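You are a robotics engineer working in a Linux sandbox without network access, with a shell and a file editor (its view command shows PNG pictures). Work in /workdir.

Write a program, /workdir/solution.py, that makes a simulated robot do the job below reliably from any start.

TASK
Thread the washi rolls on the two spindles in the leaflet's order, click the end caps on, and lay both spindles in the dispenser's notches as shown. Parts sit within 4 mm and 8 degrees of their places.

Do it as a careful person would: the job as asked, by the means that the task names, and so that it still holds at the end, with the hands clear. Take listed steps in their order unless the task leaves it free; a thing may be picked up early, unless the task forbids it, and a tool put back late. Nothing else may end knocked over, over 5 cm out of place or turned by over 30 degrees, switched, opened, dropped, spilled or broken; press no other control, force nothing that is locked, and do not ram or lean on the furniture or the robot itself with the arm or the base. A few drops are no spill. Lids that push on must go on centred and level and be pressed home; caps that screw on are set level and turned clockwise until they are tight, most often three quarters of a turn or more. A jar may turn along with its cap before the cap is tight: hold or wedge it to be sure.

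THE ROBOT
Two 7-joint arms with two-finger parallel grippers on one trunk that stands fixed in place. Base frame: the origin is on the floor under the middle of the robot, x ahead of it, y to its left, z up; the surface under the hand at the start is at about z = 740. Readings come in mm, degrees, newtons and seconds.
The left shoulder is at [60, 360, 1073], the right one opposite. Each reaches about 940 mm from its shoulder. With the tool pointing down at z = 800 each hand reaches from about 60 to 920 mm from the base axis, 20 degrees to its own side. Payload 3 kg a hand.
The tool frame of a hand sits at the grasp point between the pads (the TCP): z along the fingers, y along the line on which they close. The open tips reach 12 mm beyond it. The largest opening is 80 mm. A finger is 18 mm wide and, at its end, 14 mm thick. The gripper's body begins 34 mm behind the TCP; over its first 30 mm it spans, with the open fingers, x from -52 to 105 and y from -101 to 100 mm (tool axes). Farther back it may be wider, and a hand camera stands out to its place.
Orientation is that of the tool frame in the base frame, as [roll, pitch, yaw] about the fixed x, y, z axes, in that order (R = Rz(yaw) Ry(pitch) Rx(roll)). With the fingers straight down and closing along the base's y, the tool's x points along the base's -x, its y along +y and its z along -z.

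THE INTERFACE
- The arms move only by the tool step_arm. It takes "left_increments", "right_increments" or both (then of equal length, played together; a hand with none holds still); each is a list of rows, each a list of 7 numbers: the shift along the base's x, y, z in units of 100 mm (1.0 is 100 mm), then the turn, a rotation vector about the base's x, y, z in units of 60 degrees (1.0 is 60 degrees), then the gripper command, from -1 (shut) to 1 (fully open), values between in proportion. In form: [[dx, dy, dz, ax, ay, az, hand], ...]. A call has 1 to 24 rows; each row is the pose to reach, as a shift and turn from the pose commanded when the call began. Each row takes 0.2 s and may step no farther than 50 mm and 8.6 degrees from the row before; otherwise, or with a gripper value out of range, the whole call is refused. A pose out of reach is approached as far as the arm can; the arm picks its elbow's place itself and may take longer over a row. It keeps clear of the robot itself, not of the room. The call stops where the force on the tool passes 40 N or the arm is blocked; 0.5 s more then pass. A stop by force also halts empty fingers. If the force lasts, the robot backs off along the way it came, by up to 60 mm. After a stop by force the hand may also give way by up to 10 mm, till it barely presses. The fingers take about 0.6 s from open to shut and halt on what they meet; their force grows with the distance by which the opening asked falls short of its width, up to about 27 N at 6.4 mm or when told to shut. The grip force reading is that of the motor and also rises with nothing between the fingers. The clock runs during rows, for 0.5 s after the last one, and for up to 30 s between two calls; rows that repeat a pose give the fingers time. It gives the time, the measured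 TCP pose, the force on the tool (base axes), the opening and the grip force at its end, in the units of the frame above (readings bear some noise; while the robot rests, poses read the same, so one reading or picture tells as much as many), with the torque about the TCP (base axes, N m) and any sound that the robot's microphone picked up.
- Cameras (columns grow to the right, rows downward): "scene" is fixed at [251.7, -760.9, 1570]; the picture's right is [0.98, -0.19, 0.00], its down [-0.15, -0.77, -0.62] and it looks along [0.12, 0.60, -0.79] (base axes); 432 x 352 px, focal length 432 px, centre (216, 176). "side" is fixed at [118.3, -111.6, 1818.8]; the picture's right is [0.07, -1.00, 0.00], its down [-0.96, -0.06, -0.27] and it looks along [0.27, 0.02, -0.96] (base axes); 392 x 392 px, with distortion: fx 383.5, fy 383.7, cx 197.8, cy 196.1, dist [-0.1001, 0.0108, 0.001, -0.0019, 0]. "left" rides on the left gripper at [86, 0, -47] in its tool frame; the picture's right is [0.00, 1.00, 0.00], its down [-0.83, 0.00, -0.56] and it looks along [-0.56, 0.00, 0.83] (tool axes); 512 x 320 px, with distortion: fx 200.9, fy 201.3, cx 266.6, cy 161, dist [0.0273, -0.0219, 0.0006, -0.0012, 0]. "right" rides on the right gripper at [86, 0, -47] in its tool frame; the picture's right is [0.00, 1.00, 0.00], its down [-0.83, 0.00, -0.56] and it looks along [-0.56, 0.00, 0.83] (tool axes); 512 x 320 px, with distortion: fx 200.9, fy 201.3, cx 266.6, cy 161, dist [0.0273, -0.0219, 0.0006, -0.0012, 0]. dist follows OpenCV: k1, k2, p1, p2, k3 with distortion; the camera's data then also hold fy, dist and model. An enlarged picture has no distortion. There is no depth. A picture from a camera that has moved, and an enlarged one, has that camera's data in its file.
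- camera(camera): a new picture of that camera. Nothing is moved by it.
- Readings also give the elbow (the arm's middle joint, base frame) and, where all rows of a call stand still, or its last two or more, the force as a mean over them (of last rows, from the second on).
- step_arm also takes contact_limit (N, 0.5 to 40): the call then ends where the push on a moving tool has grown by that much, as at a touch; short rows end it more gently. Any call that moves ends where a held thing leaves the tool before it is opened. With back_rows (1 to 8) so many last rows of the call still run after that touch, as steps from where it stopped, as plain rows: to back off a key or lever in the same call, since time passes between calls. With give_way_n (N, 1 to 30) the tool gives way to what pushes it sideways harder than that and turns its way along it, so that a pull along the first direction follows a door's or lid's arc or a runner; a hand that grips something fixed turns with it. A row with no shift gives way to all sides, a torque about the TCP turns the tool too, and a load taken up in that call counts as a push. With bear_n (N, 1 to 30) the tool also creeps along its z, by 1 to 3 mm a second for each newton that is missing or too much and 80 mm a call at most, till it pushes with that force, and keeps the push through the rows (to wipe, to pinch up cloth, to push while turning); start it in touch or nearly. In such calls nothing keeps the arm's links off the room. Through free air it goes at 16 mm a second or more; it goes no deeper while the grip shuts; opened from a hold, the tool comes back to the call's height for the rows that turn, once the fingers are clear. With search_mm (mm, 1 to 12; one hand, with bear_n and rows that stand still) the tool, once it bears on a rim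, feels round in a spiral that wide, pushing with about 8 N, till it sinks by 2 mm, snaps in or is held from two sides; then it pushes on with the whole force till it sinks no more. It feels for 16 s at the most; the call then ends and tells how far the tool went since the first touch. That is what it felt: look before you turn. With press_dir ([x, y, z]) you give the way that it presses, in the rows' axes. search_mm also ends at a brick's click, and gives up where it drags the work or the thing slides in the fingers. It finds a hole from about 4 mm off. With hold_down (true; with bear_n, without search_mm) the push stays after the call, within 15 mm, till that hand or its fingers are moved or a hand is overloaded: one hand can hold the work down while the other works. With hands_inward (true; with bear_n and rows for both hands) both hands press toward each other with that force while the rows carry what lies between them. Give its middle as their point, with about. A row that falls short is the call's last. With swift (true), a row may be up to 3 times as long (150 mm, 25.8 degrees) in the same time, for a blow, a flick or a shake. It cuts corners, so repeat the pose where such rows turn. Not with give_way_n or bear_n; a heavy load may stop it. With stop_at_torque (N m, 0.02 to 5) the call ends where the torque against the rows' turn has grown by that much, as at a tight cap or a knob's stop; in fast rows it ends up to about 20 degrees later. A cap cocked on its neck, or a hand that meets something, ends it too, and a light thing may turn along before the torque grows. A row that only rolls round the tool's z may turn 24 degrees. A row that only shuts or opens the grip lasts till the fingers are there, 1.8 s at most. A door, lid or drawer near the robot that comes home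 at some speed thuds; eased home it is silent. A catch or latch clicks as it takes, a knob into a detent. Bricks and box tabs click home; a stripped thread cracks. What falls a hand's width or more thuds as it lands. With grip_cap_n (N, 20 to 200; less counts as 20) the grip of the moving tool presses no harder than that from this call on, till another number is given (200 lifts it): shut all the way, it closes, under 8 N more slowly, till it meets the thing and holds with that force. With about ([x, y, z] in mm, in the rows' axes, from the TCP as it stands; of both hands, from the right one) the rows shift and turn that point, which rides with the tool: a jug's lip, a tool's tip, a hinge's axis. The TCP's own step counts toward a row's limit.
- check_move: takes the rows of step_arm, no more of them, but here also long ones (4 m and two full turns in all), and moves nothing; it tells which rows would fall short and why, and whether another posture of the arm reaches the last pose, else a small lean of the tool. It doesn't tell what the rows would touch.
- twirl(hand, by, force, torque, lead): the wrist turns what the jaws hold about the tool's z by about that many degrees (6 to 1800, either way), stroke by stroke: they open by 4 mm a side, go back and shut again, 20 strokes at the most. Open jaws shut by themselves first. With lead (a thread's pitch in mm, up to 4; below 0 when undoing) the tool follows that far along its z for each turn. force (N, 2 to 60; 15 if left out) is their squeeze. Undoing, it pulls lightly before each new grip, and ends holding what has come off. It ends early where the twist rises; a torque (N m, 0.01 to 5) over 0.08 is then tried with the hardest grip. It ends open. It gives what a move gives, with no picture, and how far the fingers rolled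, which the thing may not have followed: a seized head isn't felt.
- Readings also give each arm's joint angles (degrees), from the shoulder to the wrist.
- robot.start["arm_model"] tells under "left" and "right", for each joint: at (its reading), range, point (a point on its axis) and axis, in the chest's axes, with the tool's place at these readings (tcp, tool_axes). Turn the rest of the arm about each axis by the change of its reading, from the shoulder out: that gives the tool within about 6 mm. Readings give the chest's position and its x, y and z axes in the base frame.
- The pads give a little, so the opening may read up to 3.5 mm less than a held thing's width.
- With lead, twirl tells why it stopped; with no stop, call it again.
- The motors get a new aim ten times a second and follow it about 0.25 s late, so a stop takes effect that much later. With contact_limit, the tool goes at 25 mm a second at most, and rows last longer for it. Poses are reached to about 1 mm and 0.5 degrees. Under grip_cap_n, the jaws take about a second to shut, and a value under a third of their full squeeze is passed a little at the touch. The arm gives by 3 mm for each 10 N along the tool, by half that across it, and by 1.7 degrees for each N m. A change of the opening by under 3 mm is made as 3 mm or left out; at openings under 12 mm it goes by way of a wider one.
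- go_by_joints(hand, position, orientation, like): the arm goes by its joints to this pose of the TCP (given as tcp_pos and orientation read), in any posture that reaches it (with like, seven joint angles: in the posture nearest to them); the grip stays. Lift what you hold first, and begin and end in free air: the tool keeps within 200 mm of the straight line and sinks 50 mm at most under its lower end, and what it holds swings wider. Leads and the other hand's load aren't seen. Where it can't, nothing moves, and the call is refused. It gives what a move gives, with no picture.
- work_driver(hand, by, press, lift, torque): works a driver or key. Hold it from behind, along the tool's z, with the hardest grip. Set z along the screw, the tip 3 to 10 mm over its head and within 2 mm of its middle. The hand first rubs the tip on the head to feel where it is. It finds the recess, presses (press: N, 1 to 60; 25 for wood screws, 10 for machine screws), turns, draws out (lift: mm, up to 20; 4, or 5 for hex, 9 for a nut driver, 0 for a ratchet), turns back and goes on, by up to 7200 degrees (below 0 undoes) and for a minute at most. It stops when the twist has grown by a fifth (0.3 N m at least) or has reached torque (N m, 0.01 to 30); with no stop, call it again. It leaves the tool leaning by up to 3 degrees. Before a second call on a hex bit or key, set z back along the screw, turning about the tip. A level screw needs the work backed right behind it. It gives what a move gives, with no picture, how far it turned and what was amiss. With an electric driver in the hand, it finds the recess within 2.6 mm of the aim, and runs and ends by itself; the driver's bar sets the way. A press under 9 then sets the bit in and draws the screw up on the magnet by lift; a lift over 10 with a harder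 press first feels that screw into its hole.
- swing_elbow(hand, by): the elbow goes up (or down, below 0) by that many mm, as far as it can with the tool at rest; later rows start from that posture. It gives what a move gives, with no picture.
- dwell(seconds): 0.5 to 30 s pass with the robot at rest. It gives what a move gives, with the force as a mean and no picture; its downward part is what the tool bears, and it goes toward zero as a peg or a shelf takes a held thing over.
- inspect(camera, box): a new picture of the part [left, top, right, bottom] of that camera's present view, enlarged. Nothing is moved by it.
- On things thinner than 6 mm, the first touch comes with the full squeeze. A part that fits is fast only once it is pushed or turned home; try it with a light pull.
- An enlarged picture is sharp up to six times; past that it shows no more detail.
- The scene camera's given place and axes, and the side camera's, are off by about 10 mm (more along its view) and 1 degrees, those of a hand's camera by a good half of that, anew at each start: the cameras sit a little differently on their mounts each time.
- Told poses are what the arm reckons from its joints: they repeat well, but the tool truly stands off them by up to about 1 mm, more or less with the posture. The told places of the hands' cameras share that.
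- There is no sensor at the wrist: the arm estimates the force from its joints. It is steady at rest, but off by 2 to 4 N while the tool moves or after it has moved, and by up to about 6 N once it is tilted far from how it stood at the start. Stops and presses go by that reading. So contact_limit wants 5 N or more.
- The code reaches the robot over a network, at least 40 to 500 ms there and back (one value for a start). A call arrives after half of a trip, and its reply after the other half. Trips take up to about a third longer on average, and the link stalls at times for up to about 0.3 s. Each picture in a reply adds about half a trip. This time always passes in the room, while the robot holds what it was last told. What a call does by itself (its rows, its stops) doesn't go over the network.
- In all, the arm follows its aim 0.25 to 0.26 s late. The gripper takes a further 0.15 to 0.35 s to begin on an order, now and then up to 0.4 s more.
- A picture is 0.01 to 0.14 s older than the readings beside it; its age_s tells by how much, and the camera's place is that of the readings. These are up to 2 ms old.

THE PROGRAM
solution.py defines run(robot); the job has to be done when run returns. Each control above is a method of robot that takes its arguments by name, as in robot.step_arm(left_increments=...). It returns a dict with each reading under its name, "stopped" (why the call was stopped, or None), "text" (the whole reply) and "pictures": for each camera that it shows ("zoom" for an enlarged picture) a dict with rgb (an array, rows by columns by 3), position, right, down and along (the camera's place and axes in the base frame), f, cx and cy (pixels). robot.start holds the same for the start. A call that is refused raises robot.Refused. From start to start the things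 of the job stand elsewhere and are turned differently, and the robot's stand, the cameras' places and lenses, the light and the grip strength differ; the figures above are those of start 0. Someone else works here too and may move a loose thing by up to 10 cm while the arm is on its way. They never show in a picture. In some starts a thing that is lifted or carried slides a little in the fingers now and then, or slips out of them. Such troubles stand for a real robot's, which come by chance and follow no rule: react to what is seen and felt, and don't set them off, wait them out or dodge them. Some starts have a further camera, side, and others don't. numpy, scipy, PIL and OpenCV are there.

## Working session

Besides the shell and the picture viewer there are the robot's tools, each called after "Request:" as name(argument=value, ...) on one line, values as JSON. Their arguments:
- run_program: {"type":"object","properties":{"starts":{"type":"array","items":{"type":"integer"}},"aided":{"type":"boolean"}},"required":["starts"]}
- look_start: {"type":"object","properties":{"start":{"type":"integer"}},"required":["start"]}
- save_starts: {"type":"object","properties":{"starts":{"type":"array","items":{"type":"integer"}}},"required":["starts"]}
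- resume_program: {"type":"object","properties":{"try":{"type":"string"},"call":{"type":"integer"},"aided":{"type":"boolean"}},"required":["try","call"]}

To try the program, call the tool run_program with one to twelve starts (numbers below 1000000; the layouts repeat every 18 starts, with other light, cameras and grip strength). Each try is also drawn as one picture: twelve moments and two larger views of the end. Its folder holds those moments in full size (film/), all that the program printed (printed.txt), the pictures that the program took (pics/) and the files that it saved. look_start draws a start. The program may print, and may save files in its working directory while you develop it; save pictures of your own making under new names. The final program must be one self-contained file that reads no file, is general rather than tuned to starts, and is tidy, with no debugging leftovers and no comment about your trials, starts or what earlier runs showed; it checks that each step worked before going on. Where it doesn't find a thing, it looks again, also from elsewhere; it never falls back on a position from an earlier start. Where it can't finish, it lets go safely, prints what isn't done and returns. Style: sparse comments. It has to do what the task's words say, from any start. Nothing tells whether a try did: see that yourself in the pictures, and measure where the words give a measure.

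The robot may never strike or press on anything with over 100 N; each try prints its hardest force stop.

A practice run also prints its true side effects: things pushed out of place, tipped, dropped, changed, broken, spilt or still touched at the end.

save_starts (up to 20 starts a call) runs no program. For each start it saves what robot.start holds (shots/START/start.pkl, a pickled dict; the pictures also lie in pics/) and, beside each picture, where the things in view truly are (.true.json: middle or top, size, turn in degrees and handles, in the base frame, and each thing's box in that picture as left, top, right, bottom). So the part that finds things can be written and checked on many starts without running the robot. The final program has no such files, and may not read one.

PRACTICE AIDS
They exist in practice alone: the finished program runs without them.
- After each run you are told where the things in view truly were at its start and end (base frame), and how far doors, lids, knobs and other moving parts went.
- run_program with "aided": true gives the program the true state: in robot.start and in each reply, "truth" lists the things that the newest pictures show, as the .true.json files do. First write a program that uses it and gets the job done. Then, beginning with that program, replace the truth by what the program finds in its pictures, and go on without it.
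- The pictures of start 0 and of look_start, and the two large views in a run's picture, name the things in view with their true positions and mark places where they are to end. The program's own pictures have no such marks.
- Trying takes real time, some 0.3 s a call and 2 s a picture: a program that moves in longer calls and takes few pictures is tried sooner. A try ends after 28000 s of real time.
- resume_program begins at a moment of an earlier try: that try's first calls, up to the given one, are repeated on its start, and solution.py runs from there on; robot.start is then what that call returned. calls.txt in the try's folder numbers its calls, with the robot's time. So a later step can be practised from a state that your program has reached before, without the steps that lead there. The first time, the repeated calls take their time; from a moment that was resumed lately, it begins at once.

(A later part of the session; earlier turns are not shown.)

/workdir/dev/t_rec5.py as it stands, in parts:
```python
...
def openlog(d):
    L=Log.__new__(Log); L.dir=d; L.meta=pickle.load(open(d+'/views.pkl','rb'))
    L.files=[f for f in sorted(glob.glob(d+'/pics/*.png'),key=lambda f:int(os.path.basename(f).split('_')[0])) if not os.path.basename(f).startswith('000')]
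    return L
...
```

Request:
run_program(starts=[307263,98231,155383,565551,547305,136421,337896,160996,704042,554792,123716,721037])

```text
start 307263: the program ran to its end; ended at 839 s after 569 calls; force stops 0; side effects: none; picture: runs/030_start307263/film.png
truly, at the start (base frame, mm): washi tape dispenser middle [683.0, -52.0, 790.0], turned 26.0 degrees; wooden spindle middle [456.0, 134.0, 807.0], turned 55.0 degrees; red washi roll middle [523.0, 309.0, 756.0], turned 118.0 degrees; orange washi roll middle [763.0, -351.0, 756.0], turned 54.0 degrees; yellow washi roll middle [468.0, 10.0, 756.0], turned -5.0 degrees; green washi roll middle [616.0, 144.0, 756.0], turned -134.0 degrees; teal washi roll middle [540.0, 136.0, 756.0], turned -144.0 degrees; wooden spindle middle [489.0, -162.0, 807.0], turned -33.0 degrees; blue washi roll middle [676.0, -461.0, 756.0], turned -169.0 degrees; purple washi roll middle [550.0, 11.0, 756.0], turned 49.0 degrees; pink washi roll middle [721.0, -262.0, 756.0], turned 1.0 degrees; brown washi roll middle [483.0, -87.0, 756.0], turned -177.0 degrees; black washi roll middle [497.0, -240.0, 756.0], turned 41.0 degrees; white end cap middle [709.0, 115.0, 754.0], turned 106.0 degrees; white end cap middle [631.0, -238.0, 754.0], turned -104.0 degrees; washi dispenser project board middle [595.0, -62.0, 750.0], turned -88.0 degrees
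truly, at the end (base frame, mm): washi tape dispenser middle [683.0, -52.0, 790.0], turned 26.0 degrees; wooden spindle middle [700.0, -84.0, 795.0], turned 116.0 degrees; red washi roll middle [669.0, -100.0, 794.0], turned -64.0 degrees; orange washi roll middle [683.0, -92.0, 794.0], turned -64.0 degrees; yellow washi roll middle [697.0, -86.0, 794.0], turned 116.0 degrees; green washi roll middle [710.0, -79.0, 794.0], turned -64.0 degrees; teal washi roll middle [725.0, -72.0, 794.0], turned -64.0 degrees; wooden spindle middle [665.0, -13.0, 819.0], turned -64.0 degrees; blue washi roll middle [634.0, -28.0, 818.0], turned 116.0 degrees; purple washi roll middle [648.0, -22.0, 818.0], turned -64.0 degrees; pink washi roll middle [662.0, -15.0, 818.0], turned -64.0 degrees; brown washi roll middle [677.0, -8.0, 818.0], turned 116.0 degrees; black washi roll middle [690.0, -2.0, 818.0], turned -64.0 degrees; white end cap middle [736.0, -67.0, 795.0], turned -64.0 degrees; white end cap middle [701.0, 4.0, 819.0], turned 116.0 degrees; yellow stamped t-shirt middle [690.0, -783.0, 770.0], its own corners (two of the hem, then the upper outer ends) [[655.0, -772.0, 742.0], [664.0, -714.0, 742.0], [646.0, -751.0, 763.0], [724.0, -783.0, 741.0]], the middle of its top edge [723.0, -720.0, 742.0], 21% lying open

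start 98231: the program ran to its end; ended at 834 s after 540 calls; force stops 0; side effects: none; picture: runs/030_start98231/film.png
truly, at the start (base frame, mm): washi tape dispenser middle [514.0, 150.0, 790.0], turned -90.0 degrees; wooden spindle middle [533.0, 254.0, 807.0], turned 83.0 degrees; red washi roll middle [424.0, 410.0, 756.0], turned -83.0 degrees; orange washi roll middle [547.0, -248.0, 756.0], turned 34.0 degrees; yellow washi roll middle [638.0, 364.0, 756.0], turned 160.0 degrees; green washi roll middle [452.0, 312.0, 756.0], turned 170.0 degrees; teal washi roll middle [338.0, 343.0, 756.0], turned 90.0 degrees; wooden spindle middle [395.0, 122.0, 807.0], turned 40.0 degrees; blue washi roll middle [393.0, -80.0, 756.0], turned -48.0 degrees; purple washi roll middle [630.0, 259.0, 756.0], turned -96.0 degrees; pink washi roll middle [628.0, 7.0, 756.0], turned 47.0 degrees; brown washi roll middle [356.0, 42.0, 756.0], turned -174.0 degrees; black washi roll middle [644.0, -155.0, 756.0], turned -167.0 degrees; white end cap middle [347.0, 463.0, 754.0], turned -112.0 degrees; white end cap middle [365.0, -169.0, 754.0], turned -101.0 degrees; washi dispenser project board middle [497.0, 150.0, 750.0], turned -90.0 degrees
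truly, at the end (base frame, mm): washi tape dispenser middle [514.0, 150.0, 790.0], turned -90.0 degrees; wooden spindle middle [478.0, 150.0, 795.0], turned -180.0 degrees; red washi roll middle [478.0, 184.0, 794.0], turned 0.0 degrees; orange washi roll middle [477.0, 168.0, 794.0], turned 180.0 degrees; yellow washi roll middle [478.0, 153.0, 794.0], turned -180.0 degrees; green washi roll middle [478.0, 138.0, 794.0], turned -180.0 degrees; teal washi roll middle [478.0, 123.0, 794.0], turned -180.0 degrees; wooden spindle middle [557.0, 150.0, 819.0], turned -180.0 degrees; blue washi roll middle [557.0, 184.0, 818.0], turned 0.0 degrees; purple washi roll middle [557.0, 169.0, 818.0], turned 0.0 degrees; pink washi roll middle [557.0, 154.0, 818.0], turned -180.0 degrees; brown washi roll middle [557.0, 137.0, 818.0], turned 180.0 degrees; black washi roll middle [557.0, 122.0, 818.0], turned 0.0 degrees; white end cap middle [478.0, 109.0, 795.0], turned -180.0 degrees; white end cap middle [557.0, 110.0, 819.0], turned 0.0 degrees; yellow stamped t-shirt middle [589.0, -533.0, 770.0], its own corners (two of the hem, then the upper outer ends) [[555.0, -522.0, 742.0], [564.0, -464.0, 742.0], [545.0, -501.0, 763.0], [624.0, -533.0, 741.0]], the middle of its top edge [623.0, -470.0, 742.0], 21% lying open

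start 155383: the program ran to its end; ended at 697 s after 526 calls; force stops 0; side effects: none; picture: runs/030_start155383/film.png
truly, at the start (base frame, mm): washi tape dispenser middle [507.0, 100.0, 790.0], turned -89.0 degrees; wooden spindle middle [354.0, 255.0, 807.0], turned -1.0 degrees; red washi roll middle [585.0, 249.0, 756.0], turned 62.0 degrees; orange washi roll middle [347.0, 61.0, 756.0], turned -91.0 degrees; yellow washi roll middle [563.0, 481.0, 756.0], turned 103.0 degrees; green washi roll middle [457.0, 473.0, 756.0], turned 44.0 degrees; teal washi roll middle [345.0, 376.0, 756.0], turned 152.0 degrees; wooden spindle middle [609.0, -258.0, 807.0], turned -44.0 degrees; blue washi roll middle [387.0, -85.0, 756.0], turned -60.0 degrees; purple washi roll middle [528.0, 328.0, 756.0], turned 120.0 degrees; pink washi roll middle [522.0, -284.0, 756.0], turned -32.0 degrees; brown washi roll middle [384.0, -218.0, 756.0], turned -101.0 degrees; black washi roll middle [447.0, -302.0, 756.0], turned 61.0 degrees; white end cap middle [645.0, 431.0, 753.0], turned 98.0 degrees; white end cap middle [646.0, -129.0, 754.0], turned 179.0 degrees; washi dispenser project board middle [490.0, 100.0, 750.0], turned -89.0 degrees
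truly, at the end (base frame, mm): washi tape dispenser middle [509.0, 100.0, 790.0], turned -90.0 degrees; wooden spindle middle [472.0, 100.0, 795.0], turned 0.0 degrees; red washi roll middle [472.0, 134.0, 794.0], turned 0.0 degrees; orange washi roll middle [472.0, 118.0, 794.0], turned 0.0 degrees; yellow washi roll middle [472.0, 103.0, 794.0], turned -180.0 degrees; green washi roll middle [472.0, 87.0, 794.0], turned 0.0 degrees; teal washi roll middle [472.0, 72.0, 794.0], turned -180.0 degrees; wooden spindle middle [552.0, 100.0, 819.0], turned 0.0 degrees; blue washi roll middle [552.0, 133.0, 818.0], turned 0.0 degrees; purple washi roll middle [552.0, 118.0, 818.0], turned -179.0 degrees; pink washi roll middle [552.0, 103.0, 818.0], turned 0.0 degrees; brown washi roll middle [552.0, 88.0, 818.0], turned 0.0 degrees; black washi roll middle [552.0, 73.0, 818.0], turned -180.0 degrees; white end cap middle [472.0, 59.0, 795.0], turned 0.0 degrees; white end cap middle [553.0, 59.0, 819.0], turned -180.0 degrees; yellow stamped t-shirt middle [589.0, -633.0, 770.0], its own corners (two of the hem, then the upper outer ends) [[554.0, -622.0, 742.0], [564.0, -564.0, 742.0], [545.0, -601.0, 763.0], [624.0, -633.0, 741.0]], the middle of its top edge [622.0, -570.0, 742.0], 21% lying open

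start 565551: the program ran to its end; ended at 725 s after 539 calls; force stops 0; side effects: none; picture: runs/030_start565551/film.png
truly, at the start (base frame, mm): washi tape dispenser middle [568.0, -30.0, 790.0], turned -90.0 degrees; wooden spindle middle [536.0, 126.0, 807.0], turned -18.0 degrees; red washi roll middle [677.0, 307.0, 756.0], turned -16.0 degrees; orange washi roll middle [491.0, -254.0, 756.0], turned 89.0 degrees; yellow washi roll middle [599.0, 212.0, 756.0], turned 25.0 degrees; green washi roll middle [396.0, 198.0, 756.0], turned -172.0 degrees; teal washi roll middle [625.0, 87.0, 756.0], turned -118.0 degrees; wooden spindle middle [470.0, -184.0, 807.0], turned -35.0 degrees; blue washi roll middle [685.0, -127.0, 756.0], turned 14.0 degrees; purple washi roll middle [400.0, 67.0, 756.0], turned 132.0 degrees; pink washi roll middle [440.0, -352.0, 756.0], turned 141.0 degrees; brown washi roll middle [602.0, -311.0, 756.0], turned 119.0 degrees; black washi roll middle [418.0, -70.0, 756.0], turned -42.0 degrees; white end cap middle [546.0, 385.0, 754.0], turned -166.0 degrees; white end cap middle [582.0, -455.0, 752.0], turned 175.0 degrees; washi dispenser project board middle [551.0, -30.0, 750.0], turned -90.0 degrees
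truly, at the end (base frame, mm): washi tape dispenser middle [568.0, -30.0, 790.0], turned -90.0 degrees; wooden spindle middle [531.0, -30.0, 795.0], turned 0.0 degrees; red washi roll middle [531.0, 4.0, 794.0], turned 0.0 degrees; orange washi roll middle [531.0, -12.0, 794.0], turned -180.0 degrees; yellow washi roll middle [531.0, -27.0, 794.0], turned 0.0 degrees; green washi roll middle [531.0, -42.0, 794.0], turned -179.0 degrees; teal washi roll middle [531.0, -58.0, 794.0], turned 0.0 degrees; wooden spindle middle [612.0, -30.0, 819.0], turned 0.0 degrees; blue washi roll middle [612.0, 4.0, 818.0], turned -180.0 degrees; purple washi roll middle [612.0, -11.0, 818.0], turned 180.0 degrees; pink washi roll middle [612.0, -26.0, 818.0], turned 180.0 degrees; brown washi roll middle [612.0, -42.0, 818.0], turned 180.0 degrees; black washi roll middle [612.0, -57.0, 818.0], turned 0.0 degrees; white end cap middle [531.0, -71.0, 795.0], turned -180.0 degrees; white end cap middle [612.0, -70.0, 819.0], turned 0.0 degrees; yellow stamped t-shirt middle [639.0, -733.0, 770.0], its own corners (two of the hem, then the upper outer ends) [[604.0, -722.0, 742.0], [614.0, -664.0, 742.0], [595.0, -701.0, 763.0], [674.0, -733.0, 741.0]], the middle of its top edge [672.0, -670.0, 742.0], 21% lying open
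the cap left the fingers

start 547305: the program ran to its end; ended at 704 s after 510 calls; force stops 0; side effects: none; picture: runs/030_start547305/film.png
truly, at the start (base frame, mm): washi tape dispenser middle [563.0, -13.0, 790.0], turned -89.0 degrees; wooden spindle middle [592.0, 245.0, 807.0], turned 28.0 degrees; red washi roll middle [663.0, 338.0, 756.0], turned 78.0 degrees; orange washi roll middle [654.0, -153.0, 756.0], turned 88.0 degrees; yellow washi roll middle [401.0, 203.0, 756.0], turned -83.0 degrees; green washi roll middle [452.0, 364.0, 756.0], turned -109.0 degrees; teal washi roll middle [657.0, 137.0, 756.0], turned 161.0 degrees; wooden spindle middle [556.0, -259.0, 807.0], turned 175.0 degrees; blue washi roll middle [567.0, -333.0, 756.0], turned 109.0 degrees; purple washi roll middle [485.0, 175.0, 756.0], turned 25.0 degrees; pink washi roll middle [670.0, -253.0, 756.0], turned 55.0 degrees; brown washi roll middle [387.0, -301.0, 755.0], turned 99.0 degrees; black washi roll middle [424.0, -150.0, 756.0], turned 141.0 degrees; white end cap middle [671.0, 274.0, 754.0], turned 17.0 degrees; white end cap middle [679.0, -65.0, 754.0], turned 177.0 degrees; washi dispenser project board middle [546.0, -13.0, 750.0], turned -89.0 degrees
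truly, at the end (base frame, mm): washi tape dispenser middle [561.0, -13.0, 790.0], turned -89.0 degrees; wooden spindle middle [524.0, -13.0, 795.0], turned 1.0 degrees; red washi roll middle [523.0, 20.0, 794.0], turned -179.0 degrees; orange washi roll middle [523.0, 5.0, 794.0], turned -179.0 degrees; yellow washi roll middle [524.0, -10.0, 794.0], turned 1.0 degrees; green washi roll middle [524.0, -26.0, 794.0], turned -179.0 degrees; teal washi roll middle [524.0, -41.0, 794.0], turned -179.0 degrees; wooden spindle middle [604.0, -13.0, 819.0], turned 0.0 degrees; blue washi roll middle [604.0, 21.0, 818.0], turned -180.0 degrees; purple washi roll middle [604.0, 6.0, 818.0], turned 0.0 degrees; pink washi roll middle [604.0, -9.0, 818.0], turned -179.0 degrees; brown washi roll middle [604.0, -24.0, 818.0], turned -180.0 degrees; black washi roll middle [604.0, -39.0, 818.0], turned -180.0 degrees; white end cap middle [524.0, -54.0, 795.0], turned 1.0 degrees; white end cap middle [604.0, -53.0, 819.0], turned -180.0 degrees; yellow stamped t-shirt middle [639.0, -683.0, 770.0], its own corners (two of the hem, then the upper outer ends) [[604.0, -672.0, 742.0], [614.0, -614.0, 742.0], [595.0, -651.0, 763.0], [674.0, -683.0, 741.0]], the middle of its top edge [672.0, -620.0, 742.0], 21% lying open

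start 136421: the program ran to its end; ended at 687 s after 538 calls; force stops 0; side effects: none; picture: runs/030_start136421/film.png
truly, at the start (base frame, mm): washi tape dispenser middle [491.0, -11.0, 790.0], turned 20.0 degrees; wooden spindle middle [650.0, -11.0, 807.0], turned 111.0 degrees; red washi roll middle [575.0, 393.0, 756.0], turned -123.0 degrees; orange washi roll middle [637.0, -94.0, 756.0], turned 27.0 degrees; yellow washi roll middle [616.0, 58.0, 756.0], turned -10.0 degrees; green washi roll middle [594.0, 268.0, 756.0], turned -101.0 degrees; teal washi roll middle [342.0, 64.0, 755.0], turned 46.0 degrees; wooden spindle middle [463.0, -259.0, 807.0], turned -174.0 degrees; blue washi roll middle [414.0, -333.0, 756.0], turned -173.0 degrees; purple washi roll middle [365.0, 274.0, 756.0], turned 127.0 degrees; pink washi roll middle [656.0, -344.0, 756.0], turned 8.0 degrees; brown washi roll middle [529.0, -378.0, 756.0], turned -34.0 degrees; black washi roll middle [538.0, -303.0, 756.0], turned -11.0 degrees; white end cap middle [596.0, 164.0, 754.0], turned -123.0 degrees; white end cap middle [477.0, -193.0, 754.0], turned 155.0 degrees; washi dispenser project board middle [503.0, -30.0, 750.0], turned -90.0 degrees
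truly, at the end (base frame, mm): washi tape dispenser middle [492.0, -12.0, 790.0], turned 21.0 degrees; wooden spindle middle [505.0, -46.0, 795.0], turned -69.0 degrees; red washi roll middle [474.0, -58.0, 794.0], turned 111.0 degrees; orange washi roll middle [488.0, -52.0, 794.0], turned -69.0 degrees; yellow washi roll middle [502.0, -47.0, 794.0], turned -69.0 degrees; green washi roll middle [516.0, -42.0, 794.0], turned 111.0 degrees; teal washi roll middle [530.0, -36.0, 794.0], turned -69.0 degrees; wooden spindle middle [476.0, 28.0, 819.0], turned 111.0 degrees; blue washi roll middle [445.0, 16.0, 818.0], turned 111.0 degrees; purple washi roll middle [459.0, 21.0, 818.0], turned -69.0 degrees; pink washi roll middle [474.0, 27.0, 818.0], turned -70.0 degrees; brown washi roll middle [488.0, 33.0, 818.0], turned -69.0 degrees; black washi roll middle [503.0, 38.0, 818.0], turned -69.0 degrees; white end cap middle [543.0, -32.0, 795.0], turned 111.0 degrees; white end cap middle [514.0, 43.0, 819.0], turned -69.0 degrees; yellow stamped t-shirt middle [589.0, -733.0, 770.0], its own corners (two of the hem, then the upper outer ends) [[554.0, -722.0, 742.0], [564.0, -664.0, 742.0], [545.0, -701.0, 763.0], [624.0, -733.0, 741.0]], the middle of its top edge [622.0, -670.0, 742.0], 21% lying open

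start 337896: the program ran to its end; ended at 766 s after 508 calls; force stops 0; side effects: none; picture: runs/030_start337896/film.png
truly, at the start (base frame, mm): washi tape dispenser middle [513.0, -87.0, 790.0], turned 77.0 degrees; wooden spindle middle [471.0, 221.0, 807.0], turned -151.0 degrees; red washi roll middle [572.0, 28.0, 756.0], turned -89.0 degrees; orange washi roll middle [597.0, -285.0, 756.0], turned 57.0 degrees; yellow washi roll middle [592.0, 235.0, 756.0], turned -49.0 degrees; green washi roll middle [309.0, 263.0, 756.0], turned 110.0 degrees; teal washi roll middle [544.0, 131.0, 756.0], turned -161.0 degrees; wooden spindle middle [518.0, -402.0, 807.0], turned 41.0 degrees; blue washi roll middle [336.0, -131.0, 756.0], turned -47.0 degrees; purple washi roll middle [327.0, 160.0, 756.0], turned 95.0 degrees; pink washi roll middle [430.0, -441.0, 756.0], turned -153.0 degrees; brown washi roll middle [615.0, -356.0, 754.0], turned 19.0 degrees; black washi roll middle [520.0, -498.0, 756.0], turned 159.0 degrees; white end cap middle [382.0, 262.0, 754.0], turned -34.0 degrees; white end cap middle [316.0, -370.0, 754.0], turned -67.0 degrees; washi dispenser project board middle [453.0, -80.0, 750.0], turned -90.0 degrees
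truly, at the end (base frame, mm): washi tape dispenser middle [513.0, -87.0, 790.0], turned 77.0 degrees; wooden spindle middle [549.0, -94.0, 795.0], turned 167.0 degrees; red washi roll middle [541.0, -127.0, 794.0], turned 167.0 degrees; orange washi roll middle [545.0, -113.0, 794.0], turned -13.0 degrees; yellow washi roll middle [548.0, -98.0, 794.0], turned 167.0 degrees; green washi roll middle [551.0, -83.0, 794.0], turned -14.0 degrees; teal washi roll middle [555.0, -68.0, 794.0], turned 166.0 degrees; wooden spindle middle [472.0, -76.0, 819.0], turned -13.0 degrees; blue washi roll middle [464.0, -109.0, 818.0], turned -13.0 degrees; purple washi roll middle [467.0, -95.0, 818.0], turned -13.0 degrees; pink washi roll middle [471.0, -80.0, 818.0], turned 167.0 degrees; brown washi roll middle [474.0, -65.0, 818.0], turned 167.0 degrees; black washi roll middle [478.0, -50.0, 818.0], turned 167.0 degrees; white end cap middle [558.0, -55.0, 795.0], turned 167.0 degrees; white end cap middle [481.0, -37.0, 819.0], turned -13.0 degrees; yellow stamped t-shirt middle [539.0, -783.0, 770.0], its own corners (two of the hem, then the upper outer ends) [[504.0, -772.0, 742.0], [514.0, -714.0, 742.0], [495.0, -751.0, 763.0], [574.0, -783.0, 741.0]], the middle of its top edge [572.0, -720.0, 742.0], 21% lying open

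start 160996: the program ran to its end; ended at 794 s after 534 calls; force stops 0; side effects: none; picture: runs/030_start160996/film.png
truly, at the start (base frame, mm): washi tape dispenser middle [777.0, -67.0, 790.0], turned -180.0 degrees; wooden spindle middle [662.0, 163.0, 807.0], turned 116.0 degrees; red washi roll middle [801.0, 64.0, 756.0], turned 83.0 degrees; orange washi roll middle [546.0, -158.0, 755.0], turned 132.0 degrees; yellow washi roll middle [824.0, 199.0, 756.0], turned 118.0 degrees; green washi roll middle [847.0, 266.0, 756.0], turned 93.0 degrees; teal washi roll middle [780.0, 343.0, 756.0], turned -69.0 degrees; wooden spindle middle [836.0, -183.0, 807.0], turned -176.0 degrees; blue washi roll middle [631.0, -196.0, 756.0], turned 65.0 degrees; purple washi roll middle [566.0, 222.0, 756.0], turned 11.0 degrees; pink washi roll middle [703.0, -382.0, 756.0], turned -56.0 degrees; brown washi roll middle [709.0, -240.0, 756.0], turned 94.0 degrees; black washi roll middle [586.0, -410.0, 756.0], turned -132.0 degrees; white end cap middle [665.0, 349.0, 754.0], turned -28.0 degrees; white end cap middle [857.0, -296.0, 754.0], turned 7.0 degrees; washi dispenser project board middle [705.0, -50.0, 750.0], turned -89.0 degrees
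truly, at the end (base frame, mm): washi tape dispenser middle [777.0, -67.0, 790.0], turned -180.0 degrees; wooden spindle middle [777.0, -30.0, 795.0], turned 90.0 degrees; red washi roll middle [811.0, -29.0, 794.0], turned 90.0 degrees; orange washi roll middle [796.0, -29.0, 794.0], turned 90.0 degrees; yellow washi roll middle [781.0, -30.0, 794.0], turned 90.0 degrees; green washi roll middle [766.0, -29.0, 794.0], turned 91.0 degrees; teal washi roll middle [750.0, -29.0, 794.0], turned -89.0 degrees; wooden spindle middle [777.0, -111.0, 819.0], turned -89.0 degrees; blue washi roll middle [811.0, -111.0, 818.0], turned 91.0 degrees; purple washi roll middle [796.0, -111.0, 818.0], turned 91.0 degrees; pink washi roll middle [781.0, -110.0, 818.0], turned 91.0 degrees; brown washi roll middle [766.0, -111.0, 818.0], turned 91.0 degrees; black washi roll middle [751.0, -111.0, 818.0], turned -89.0 degrees; white end cap middle [736.0, -30.0, 795.0], turned -90.0 degrees; white end cap middle [737.0, -111.0, 819.0], turned 91.0 degrees; yellow stamped t-shirt middle [789.0, -733.0, 770.0], its own corners (two of the hem, then the upper outer ends) [[754.0, -722.0, 742.0], [764.0, -664.0, 742.0], [745.0, -701.0, 763.0], [824.0, -733.0, 741.0]], the middle of its top edge [822.0, -670.0, 742.0], 21% lying open

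start 704042: the program ran to its end; ended at 648 s after 518 calls; force stops 0; side effects: none; picture: runs/030_start704042/film.png
truly, at the start (base frame, mm): washi tape dispenser middle [470.0, 29.0, 790.0], turned -89.0 degrees; wooden spindle middle [316.0, 342.0, 807.0], turned -161.0 degrees; red washi roll middle [379.0, 275.0, 756.0], turned -69.0 degrees; orange washi roll middle [562.0, -155.0, 756.0], turned -130.0 degrees; yellow washi roll middle [343.0, 126.0, 756.0], turned -130.0 degrees; green washi roll middle [417.0, 390.0, 756.0], turned 67.0 degrees; teal washi roll middle [297.0, 226.0, 756.0], turned 51.0 degrees; wooden spindle middle [448.0, -376.0, 807.0], turned 131.0 degrees; blue washi roll middle [294.0, -63.0, 755.0], turned 154.0 degrees; purple washi roll middle [524.0, 139.0, 756.0], turned -34.0 degrees; pink washi roll middle [304.0, -230.0, 756.0], turned 14.0 degrees; brown washi roll middle [466.0, -305.0, 756.0], turned -65.0 degrees; black washi roll middle [421.0, -162.0, 756.0], turned -54.0 degrees; white end cap middle [598.0, 150.0, 754.0], turned -27.0 degrees; white end cap middle [562.0, -241.0, 754.0], turned 26.0 degrees; washi dispenser leaflet middle [761.0, 2.0, 873.0], turned -84.0 degrees
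truly, at the end (base frame, mm): washi tape dispenser middle [470.0, 29.0, 790.0], turned -89.0 degrees; wooden spindle middle [434.0, 28.0, 795.0], turned -179.0 degrees; red washi roll middle [434.0, 62.0, 794.0], turned 1.0 degrees; orange washi roll middle [434.0, 47.0, 794.0], turned 1.0 degrees; yellow washi roll middle [434.0, 32.0, 794.0], turned -179.0 degrees; green washi roll middle [434.0, 16.0, 794.0], turned 0.0 degrees; teal washi roll middle [434.0, 1.0, 794.0], turned 0.0 degrees; wooden spindle middle [514.0, 29.0, 819.0], turned -179.0 degrees; blue washi roll middle [513.0, 63.0, 818.0], turned -179.0 degrees; purple washi roll middle [513.0, 48.0, 818.0], turned 1.0 degrees; pink washi roll middle [514.0, 32.0, 818.0], turned -180.0 degrees; brown washi roll middle [514.0, 17.0, 818.0], turned 0.0 degrees; black washi roll middle [514.0, 1.0, 818.0], turned -177.0 degrees; white end cap middle [434.0, -12.0, 795.0], turned 1.0 degrees; white end cap middle [514.0, -11.0, 819.0], turned -179.0 degrees; yellow stamped t-shirt middle [539.0, -683.0, 770.0], its own corners (two of the hem, then the upper outer ends) [[504.0, -672.0, 742.0], [514.0, -614.0, 742.0], [495.0, -651.0, 763.0], [574.0, -683.0, 741.0]], the middle of its top edge [572.0, -620.0, 742.0], 21% lying open

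start 554792: the program ran to its end; ended at 670 s after 523 calls; force stops 0; side effects: none; picture: runs/030_start554792/film.png
truly, at the start (base frame, mm): washi tape dispenser middle [581.0, 99.0, 790.0], turned 1.0 degrees; wooden spindle middle [695.0, 89.0, 807.0], turned 59.0 degrees; red washi roll middle [629.0, 287.0, 756.0], turned -159.0 degrees; orange washi roll middle [679.0, -333.0, 756.0], turned -3.0 degrees; yellow washi roll middle [450.0, 33.0, 756.0], turned 69.0 degrees; green washi roll middle [407.0, 138.0, 756.0], turned -39.0 degrees; teal washi roll middle [553.0, 216.0, 756.0], turned 175.0 degrees; wooden spindle middle [397.0, -116.0, 807.0], turned -65.0 degrees; blue washi roll middle [455.0, -271.0, 756.0], turned -113.0 degrees; purple washi roll middle [570.0, 439.0, 756.0], turned -163.0 degrees; pink washi roll middle [572.0, -376.0, 756.0], turned 115.0 degrees; brown washi roll middle [593.0, -225.0, 756.0], turned 22.0 degrees; black washi roll middle [562.0, -83.0, 756.0], turned 27.0 degrees; white end cap middle [688.0, 165.0, 754.0], turned 139.0 degrees; white end cap middle [685.0, -147.0, 754.0], turned 52.0 degrees; washi dispenser project board middle [550.0, 20.0, 750.0], turned -89.0 degrees
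truly, at the end (base frame, mm): washi tape dispenser middle [596.0, 99.0, 790.0], turned 1.0 degrees; wooden spindle middle [597.0, 62.0, 795.0], turned -89.0 degrees; red washi roll middle [563.0, 61.0, 794.0], turned 91.0 degrees; orange washi roll middle [578.0, 61.0, 794.0], turned -89.0 degrees; yellow washi roll middle [594.0, 62.0, 794.0], turned -89.0 degrees; green washi roll middle [609.0, 62.0, 794.0], turned -89.0 degrees; teal washi roll middle [624.0, 62.0, 794.0], turned -89.0 degrees; wooden spindle middle [595.0, 143.0, 819.0], turned 91.0 degrees; blue washi roll middle [562.0, 142.0, 818.0], turned 91.0 degrees; brown washi roll middle [608.0, 143.0, 818.0], turned -89.0 degrees; black washi roll middle [623.0, 143.0, 818.0], turned -89.0 degrees; white end cap middle [638.0, 63.0, 795.0], turned -89.0 degrees; white end cap middle [636.0, 144.0, 819.0], turned -89.0 degrees; yellow stamped t-shirt middle [640.0, -683.0, 770.0], its own corners (two of the hem, then the upper outer ends) [[605.0, -672.0, 742.0], [614.0, -614.0, 742.0], [596.0, -651.0, 763.0], [674.0, -683.0, 741.0]], the middle of its top edge [673.0, -620.0, 742.0], 21% lying open

start 123716: the program ran to its end; ended at 729 s after 523 calls; force stops 0; side effects: none; picture: runs/030_start123716/film.png
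truly, at the start (base frame, mm): washi tape dispenser middle [583.0, 125.0, 790.0], turned 106.0 degrees; wooden spindle middle [646.0, 342.0, 807.0], turned -103.0 degrees; red washi roll middle [381.0, 227.0, 756.0], turned 89.0 degrees; orange washi roll middle [378.0, 86.0, 756.0], turned -140.0 degrees; yellow washi roll middle [619.0, 255.0, 756.0], turned -156.0 degrees; green washi roll middle [544.0, 246.0, 756.0], turned 63.0 degrees; teal washi roll middle [351.0, 355.0, 755.0], turned -97.0 degrees; wooden spindle middle [416.0, -189.0, 807.0], turned -145.0 degrees; blue washi roll middle [455.0, -300.0, 756.0], turned -65.0 degrees; purple washi roll middle [606.0, 409.0, 756.0], turned -120.0 degrees; pink washi roll middle [347.0, -168.0, 756.0], turned -100.0 degrees; brown washi roll middle [585.0, -312.0, 756.0], turned -70.0 degrees; black washi roll middle [396.0, 160.0, 756.0], turned -114.0 degrees; white end cap middle [608.0, 500.0, 754.0], turned -15.0 degrees; white end cap middle [578.0, -176.0, 754.0], turned -168.0 degrees; washi dispenser project board middle [502.0, 96.0, 750.0], turned -92.0 degrees
truly, at the end (base frame, mm): washi tape dispenser middle [580.0, 124.0, 790.0], turned 106.0 degrees; wooden spindle middle [616.0, 134.0, 795.0], turned -164.0 degrees; red washi roll middle [626.0, 102.0, 794.0], turned 16.0 degrees; orange washi roll middle [622.0, 117.0, 794.0], turned -164.0 degrees; yellow washi roll middle [617.0, 131.0, 794.0], turned 16.0 degrees; green washi roll middle [614.0, 146.0, 794.0], turned 16.0 degrees; teal washi roll middle [609.0, 160.0, 794.0], turned 16.0 degrees; wooden spindle middle [539.0, 113.0, 819.0], turned -164.0 degrees; blue washi roll middle [548.0, 80.0, 818.0], turned -164.0 degrees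; purple washi roll middle [544.0, 95.0, 818.0], turned -164.0 degrees; pink washi roll middle [539.0, 109.0, 818.0], turned -164.0 degrees; brown washi roll middle [535.0, 124.0, 818.0], turned -165.0 degrees; black washi roll middle [531.0, 139.0, 818.0], turned -165.0 degrees; white end cap middle [605.0, 173.0, 795.0], turned 16.0 degrees; white end cap middle [527.0, 152.0, 819.0], turned -164.0 degrees; yellow stamped t-shirt middle [590.0, -633.0, 770.0], its own corners (two of the hem, then the upper outer ends) [[555.0, -622.0, 742.0], [564.0, -564.0, 742.0], [546.0, -601.0, 763.0], [624.0, -633.0, 741.0]], the middle of its top edge [623.0, -570.0, 742.0], 21% lying open

start 721037: the program ran to its end; ended at 830 s after 604 calls; force stops 0; side effects: none; picture: runs/030_start721037/film.png
truly, at the start (base frame, mm): washi tape dispenser middle [358.0, 66.0, 789.0], turned -2.0 degrees; wooden spindle middle [529.0, 392.0, 807.0], turned 80.0 degrees; red washi roll middle [522.0, 13.0, 756.0], turned 127.0 degrees; orange washi roll middle [521.0, -145.0, 756.0], turned 50.0 degrees; yellow washi roll middle [352.0, 224.0, 756.0], turned -81.0 degrees; green washi roll middle [607.0, 55.0, 756.0], turned -165.0 degrees; teal washi roll middle [576.0, 160.0, 756.0], turned 15.0 degrees; wooden spindle middle [431.0, -381.0, 807.0], turned 37.0 degrees; blue washi roll middle [434.0, -307.0, 756.0], turned -91.0 degrees; purple washi roll middle [428.0, 332.0, 756.0], turned 134.0 degrees; pink washi roll middle [349.0, -149.0, 756.0], turned -55.0 degrees; brown washi roll middle [520.0, -385.0, 756.0], turned -23.0 degrees; black washi roll middle [656.0, -307.0, 755.0], turned -158.0 degrees; white end cap middle [649.0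, 156.0, 754.0], turned 47.0 degrees; white end cap middle [405.0, -221.0, 754.0], turned 27.0 degrees; washi dispenser project board middle [499.0, -18.0, 750.0], turned -91.0 degrees
truly, at the end (base frame, mm): washi tape dispenser middle [358.0, 66.0, 789.0], turned -2.0 degrees; wooden spindle middle [357.0, 29.0, 794.0], turned -95.0 degrees; red washi roll middle [323.0, 30.0, 792.0], turned -85.0 degrees; orange washi roll middle [338.0, 29.0, 792.0], turned -98.0 degrees; yellow washi roll middle [353.0, 29.0, 792.0], turned 80.0 degrees; green washi roll middle [369.0, 28.0, 793.0], turned 83.0 degrees; teal washi roll middle [385.0, 27.0, 793.0], turned 95.0 degrees; wooden spindle middle [359.0, 108.0, 818.0], turned -95.0 degrees; blue washi roll middle [326.0, 110.0, 816.0], turned 87.0 degrees; purple washi roll middle [341.0, 109.0, 816.0], turned -94.0 degrees; pink washi roll middle [356.0, 109.0, 817.0], turned 88.0 degrees; brown washi roll middle [372.0, 108.0, 817.0], turned -103.0 degrees; black washi roll middle [387.0, 107.0, 817.0], turned 82.0 degrees; white end cap middle [397.0, 27.0, 795.0], turned -97.0 degrees; white end cap middle [400.0, 107.0, 819.0], turned -105.0 degrees; yellow stamped t-shirt middle [589.0, -733.0, 770.0], its own corners (two of the hem, then the upper outer ends) [[554.0, -722.0, 742.0], [564.0, -664.0, 742.0], [545.0, -701.0, 763.0], [624.0, -733.0, 741.0]], the middle of its top edge [622.0, -670.0, 742.0], 21% lying open
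the spindle left the fingers
the red roll left the fingers
the red roll isn't where it was
the brown roll left the fingers
the spindle left the fingers
```

View /workdir/runs/030_start554792/film.png

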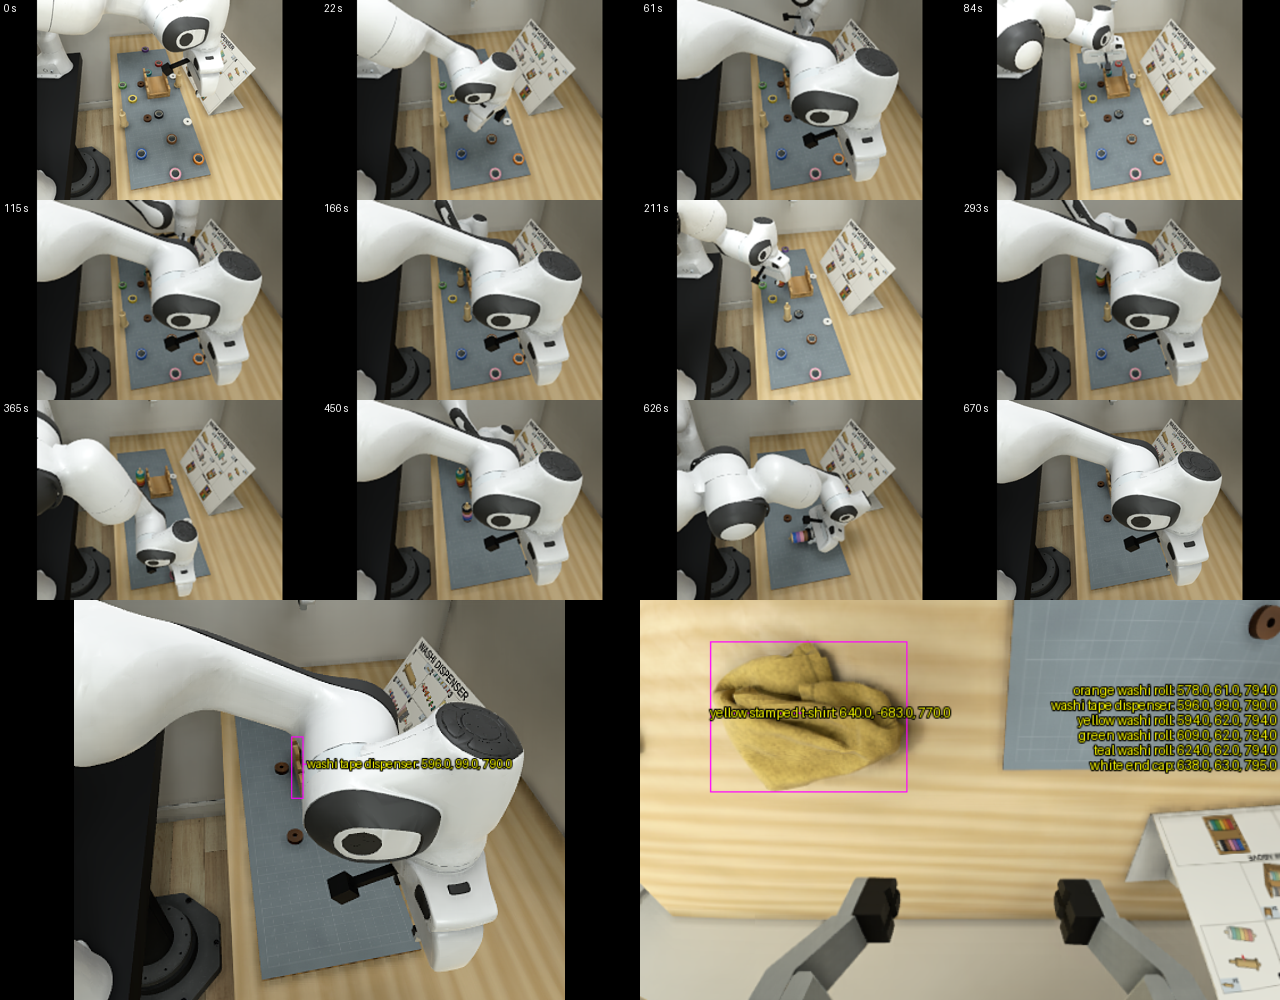

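View /workdir/runs/030_start721037/film.png

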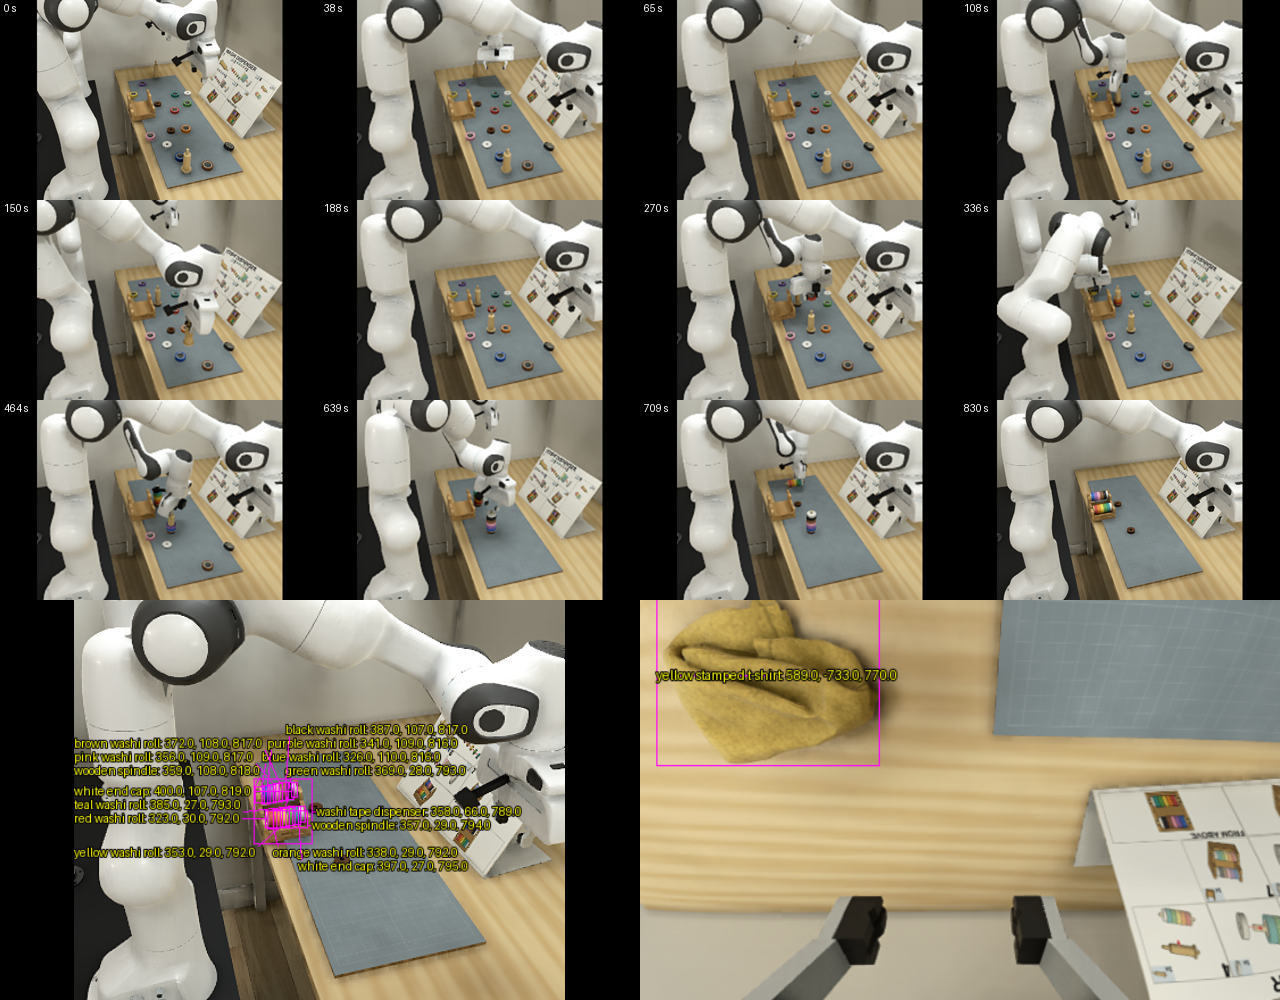

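```bash
cd /workdir; cmp solution.py /tmp/solution_030.py && echo same; for d in runs/030_*; do echo "$d: snaps $(grep -c -i 'snap' $d/calls.txt) printed: $(tr '\n' ';' < $d/printed.txt)"; done; ls runs/030_start554792; tail -5 runs/030_start554792/calls.txt | cut -c1-250
```

```text
same
runs/030_start123716: snaps 0 printed: 
runs/030_start136421: snaps 0 printed: 
runs/030_start155383: snaps 0 printed: 
runs/030_start160996: snaps 0 printed: 
runs/030_start307263: snaps 0 printed: 
runs/030_start337896: snaps 0 printed: 
runs/030_start547305: snaps 0 printed: 
runs/030_start554792: snaps 0 printed: 
runs/030_start565551: snaps 0 printed: the cap left the fingers;
runs/030_start704042: snaps 0 printed: 
runs/030_start721037: snaps 0 printed: the spindle left the fingers;the red roll left the fingers;the red roll isn't where it was;the brown roll left the fingers;the spindle left the fingers;
runs/030_start98231: snaps 0 printed: 
calls.txt
film
film.png
pics
printed.txt
solution.py
519 663.5 s step_arm
520 663.6 s inspect
521 664.9 s step_arm
522 668.6 s step_arm
523 669.8 s go_by_joints
```

```bash
cd /workdir; python3 - <<'E'
import glob,os,numpy as np,cv2
from PIL import Image
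tiles=[]
for d in sorted(glob.glob('runs/030_*')):
    fs=sorted(glob.glob(d+'/pics/*.png'),key=lambda f:int(os.path.basename(f).split('_')[0]))
    row=[]
    for f in fs[-2:]:
        im=Image.open(f).convert('RGB'); im.thumbnail((260,230))
        t=np.zeros((230,260,3),np.uint8); a=np.array(im); t[:a.shape[0],:a.shape[1]]=a; row.append(t)
    t=np.hstack(row); cv2.putText(t,d.split('start')[-1],(4,16),0,.6,(255,255,0),2); tiles.append(t)
Image.fromarray(np.vstack([np.hstack(tiles[i:i+3]) for i in range(0,12,3)])).save('v/end030.png')
E
```

```text
(no output)
```

View /workdir/v/end030.png

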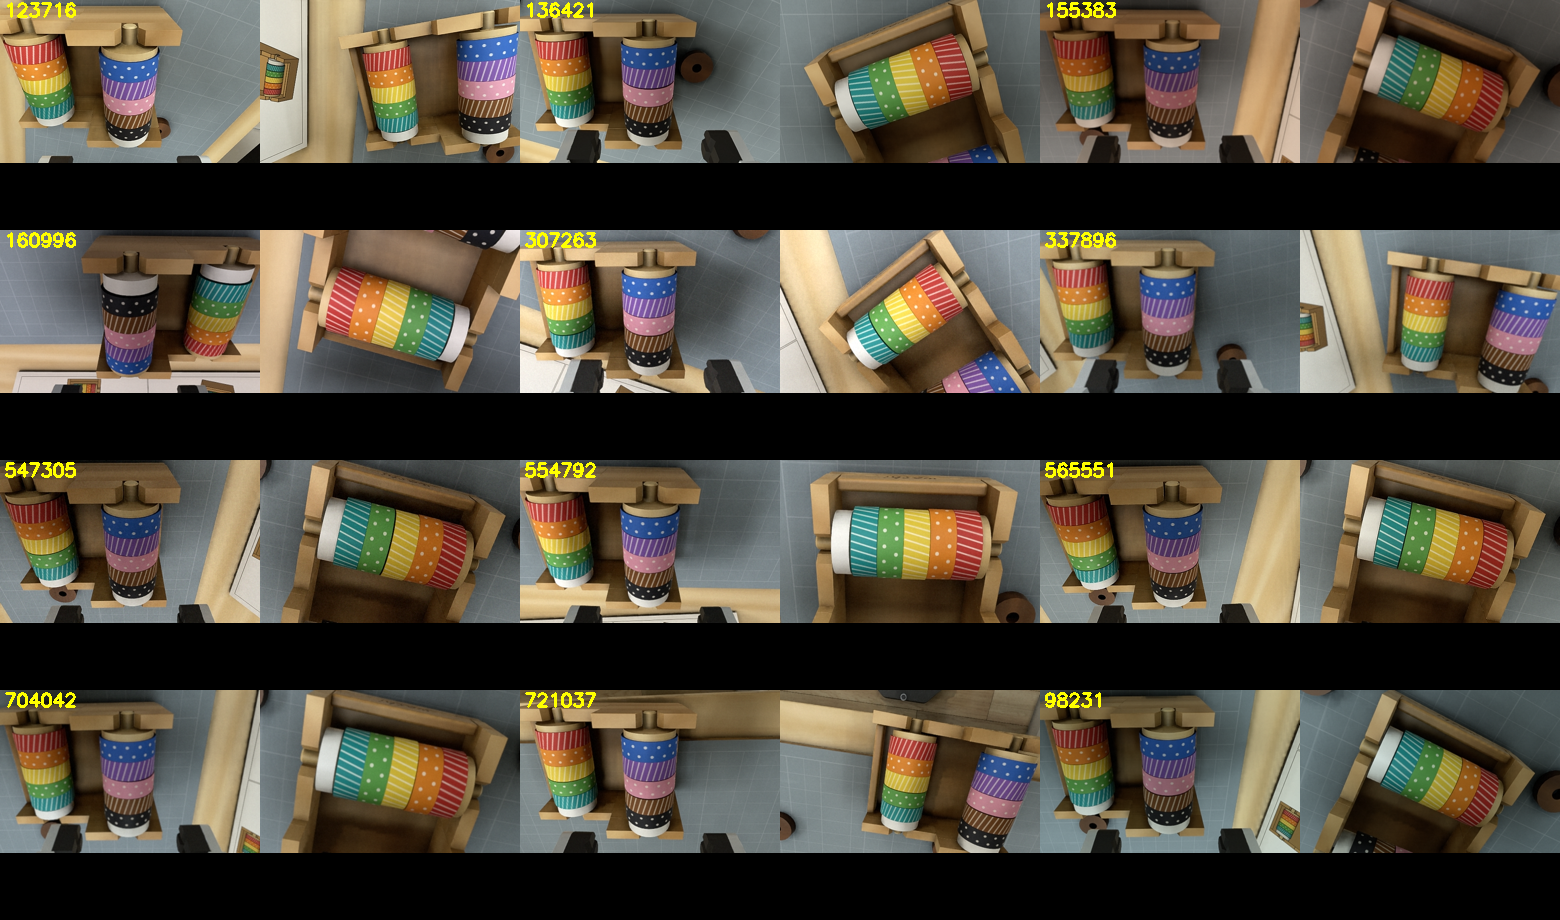

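```bash
cd /workdir; cmp solution.py runs/030_start721037/solution.py && echo "identical to the tested file"; python3 -m py_compile solution.py && echo compiles; head -22 solution.py; echo ...; echo "long lines: $(awk 'length>120' solution.py | wc -l)"; echo "file/truth/debug use:"; grep -n -i -E "open\(|pickle|np\.load|imread|imwrite|truth|\.save|debug|torture|trial|todo" solution.py; echo "comments:"; grep -n "#" solution.py; echo "prints:"; grep -n "print(" solution.py; python3 -m pyflakes solution.py 2>/dev/null
```

```text
identical to the tested file
compiles
"""Threads the washi rolls on their spindles, caps them and lays them in the dispenser."""
import collections
import contextlib
import functools
import itertools

import cv2
import numpy as np
from scipy.optimize import least_squares
from scipy.spatial.transform import Rotation

UP = np.array([0.0, 0.0, 1.0])
PIXEL = 0.5
norm = np.linalg.norm


# ---------------------------------------------------------------- geometry

def unit(v):
    return np.asarray(v, float) / norm(v)


...
long lines: 0
file/truth/debug use:
comments:
17:# ---------------------------------------------------------------- geometry
97:# ---------------------------------------------------------------- shapes
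205:# ---------------------------------------------------------------- pictures
377:# ---------------------------------------------------------------- the kit
455:# ---------------------------------------------------------------- arms
707:# ---------------------------------------------------------------- finding things
946:    core = core + (25 if core.min() > 250 else 1)  # a burnt-out core is brighter than it reads
950:# ---------------------------------------------------------------- the room
1084:# ---------------------------------------------------------------- planning
1298:# ---------------------------------------------------------------- looking round
1594:# ---------------------------------------------------------------- the job
prints:
1858:                print(trouble)
1887:        print(f"Stopped: {trouble}. Not done: {'; '.join(step[0] for step in steps)}.")
1893:        print(f"The hands couldn't be parked: {trouble}")
```

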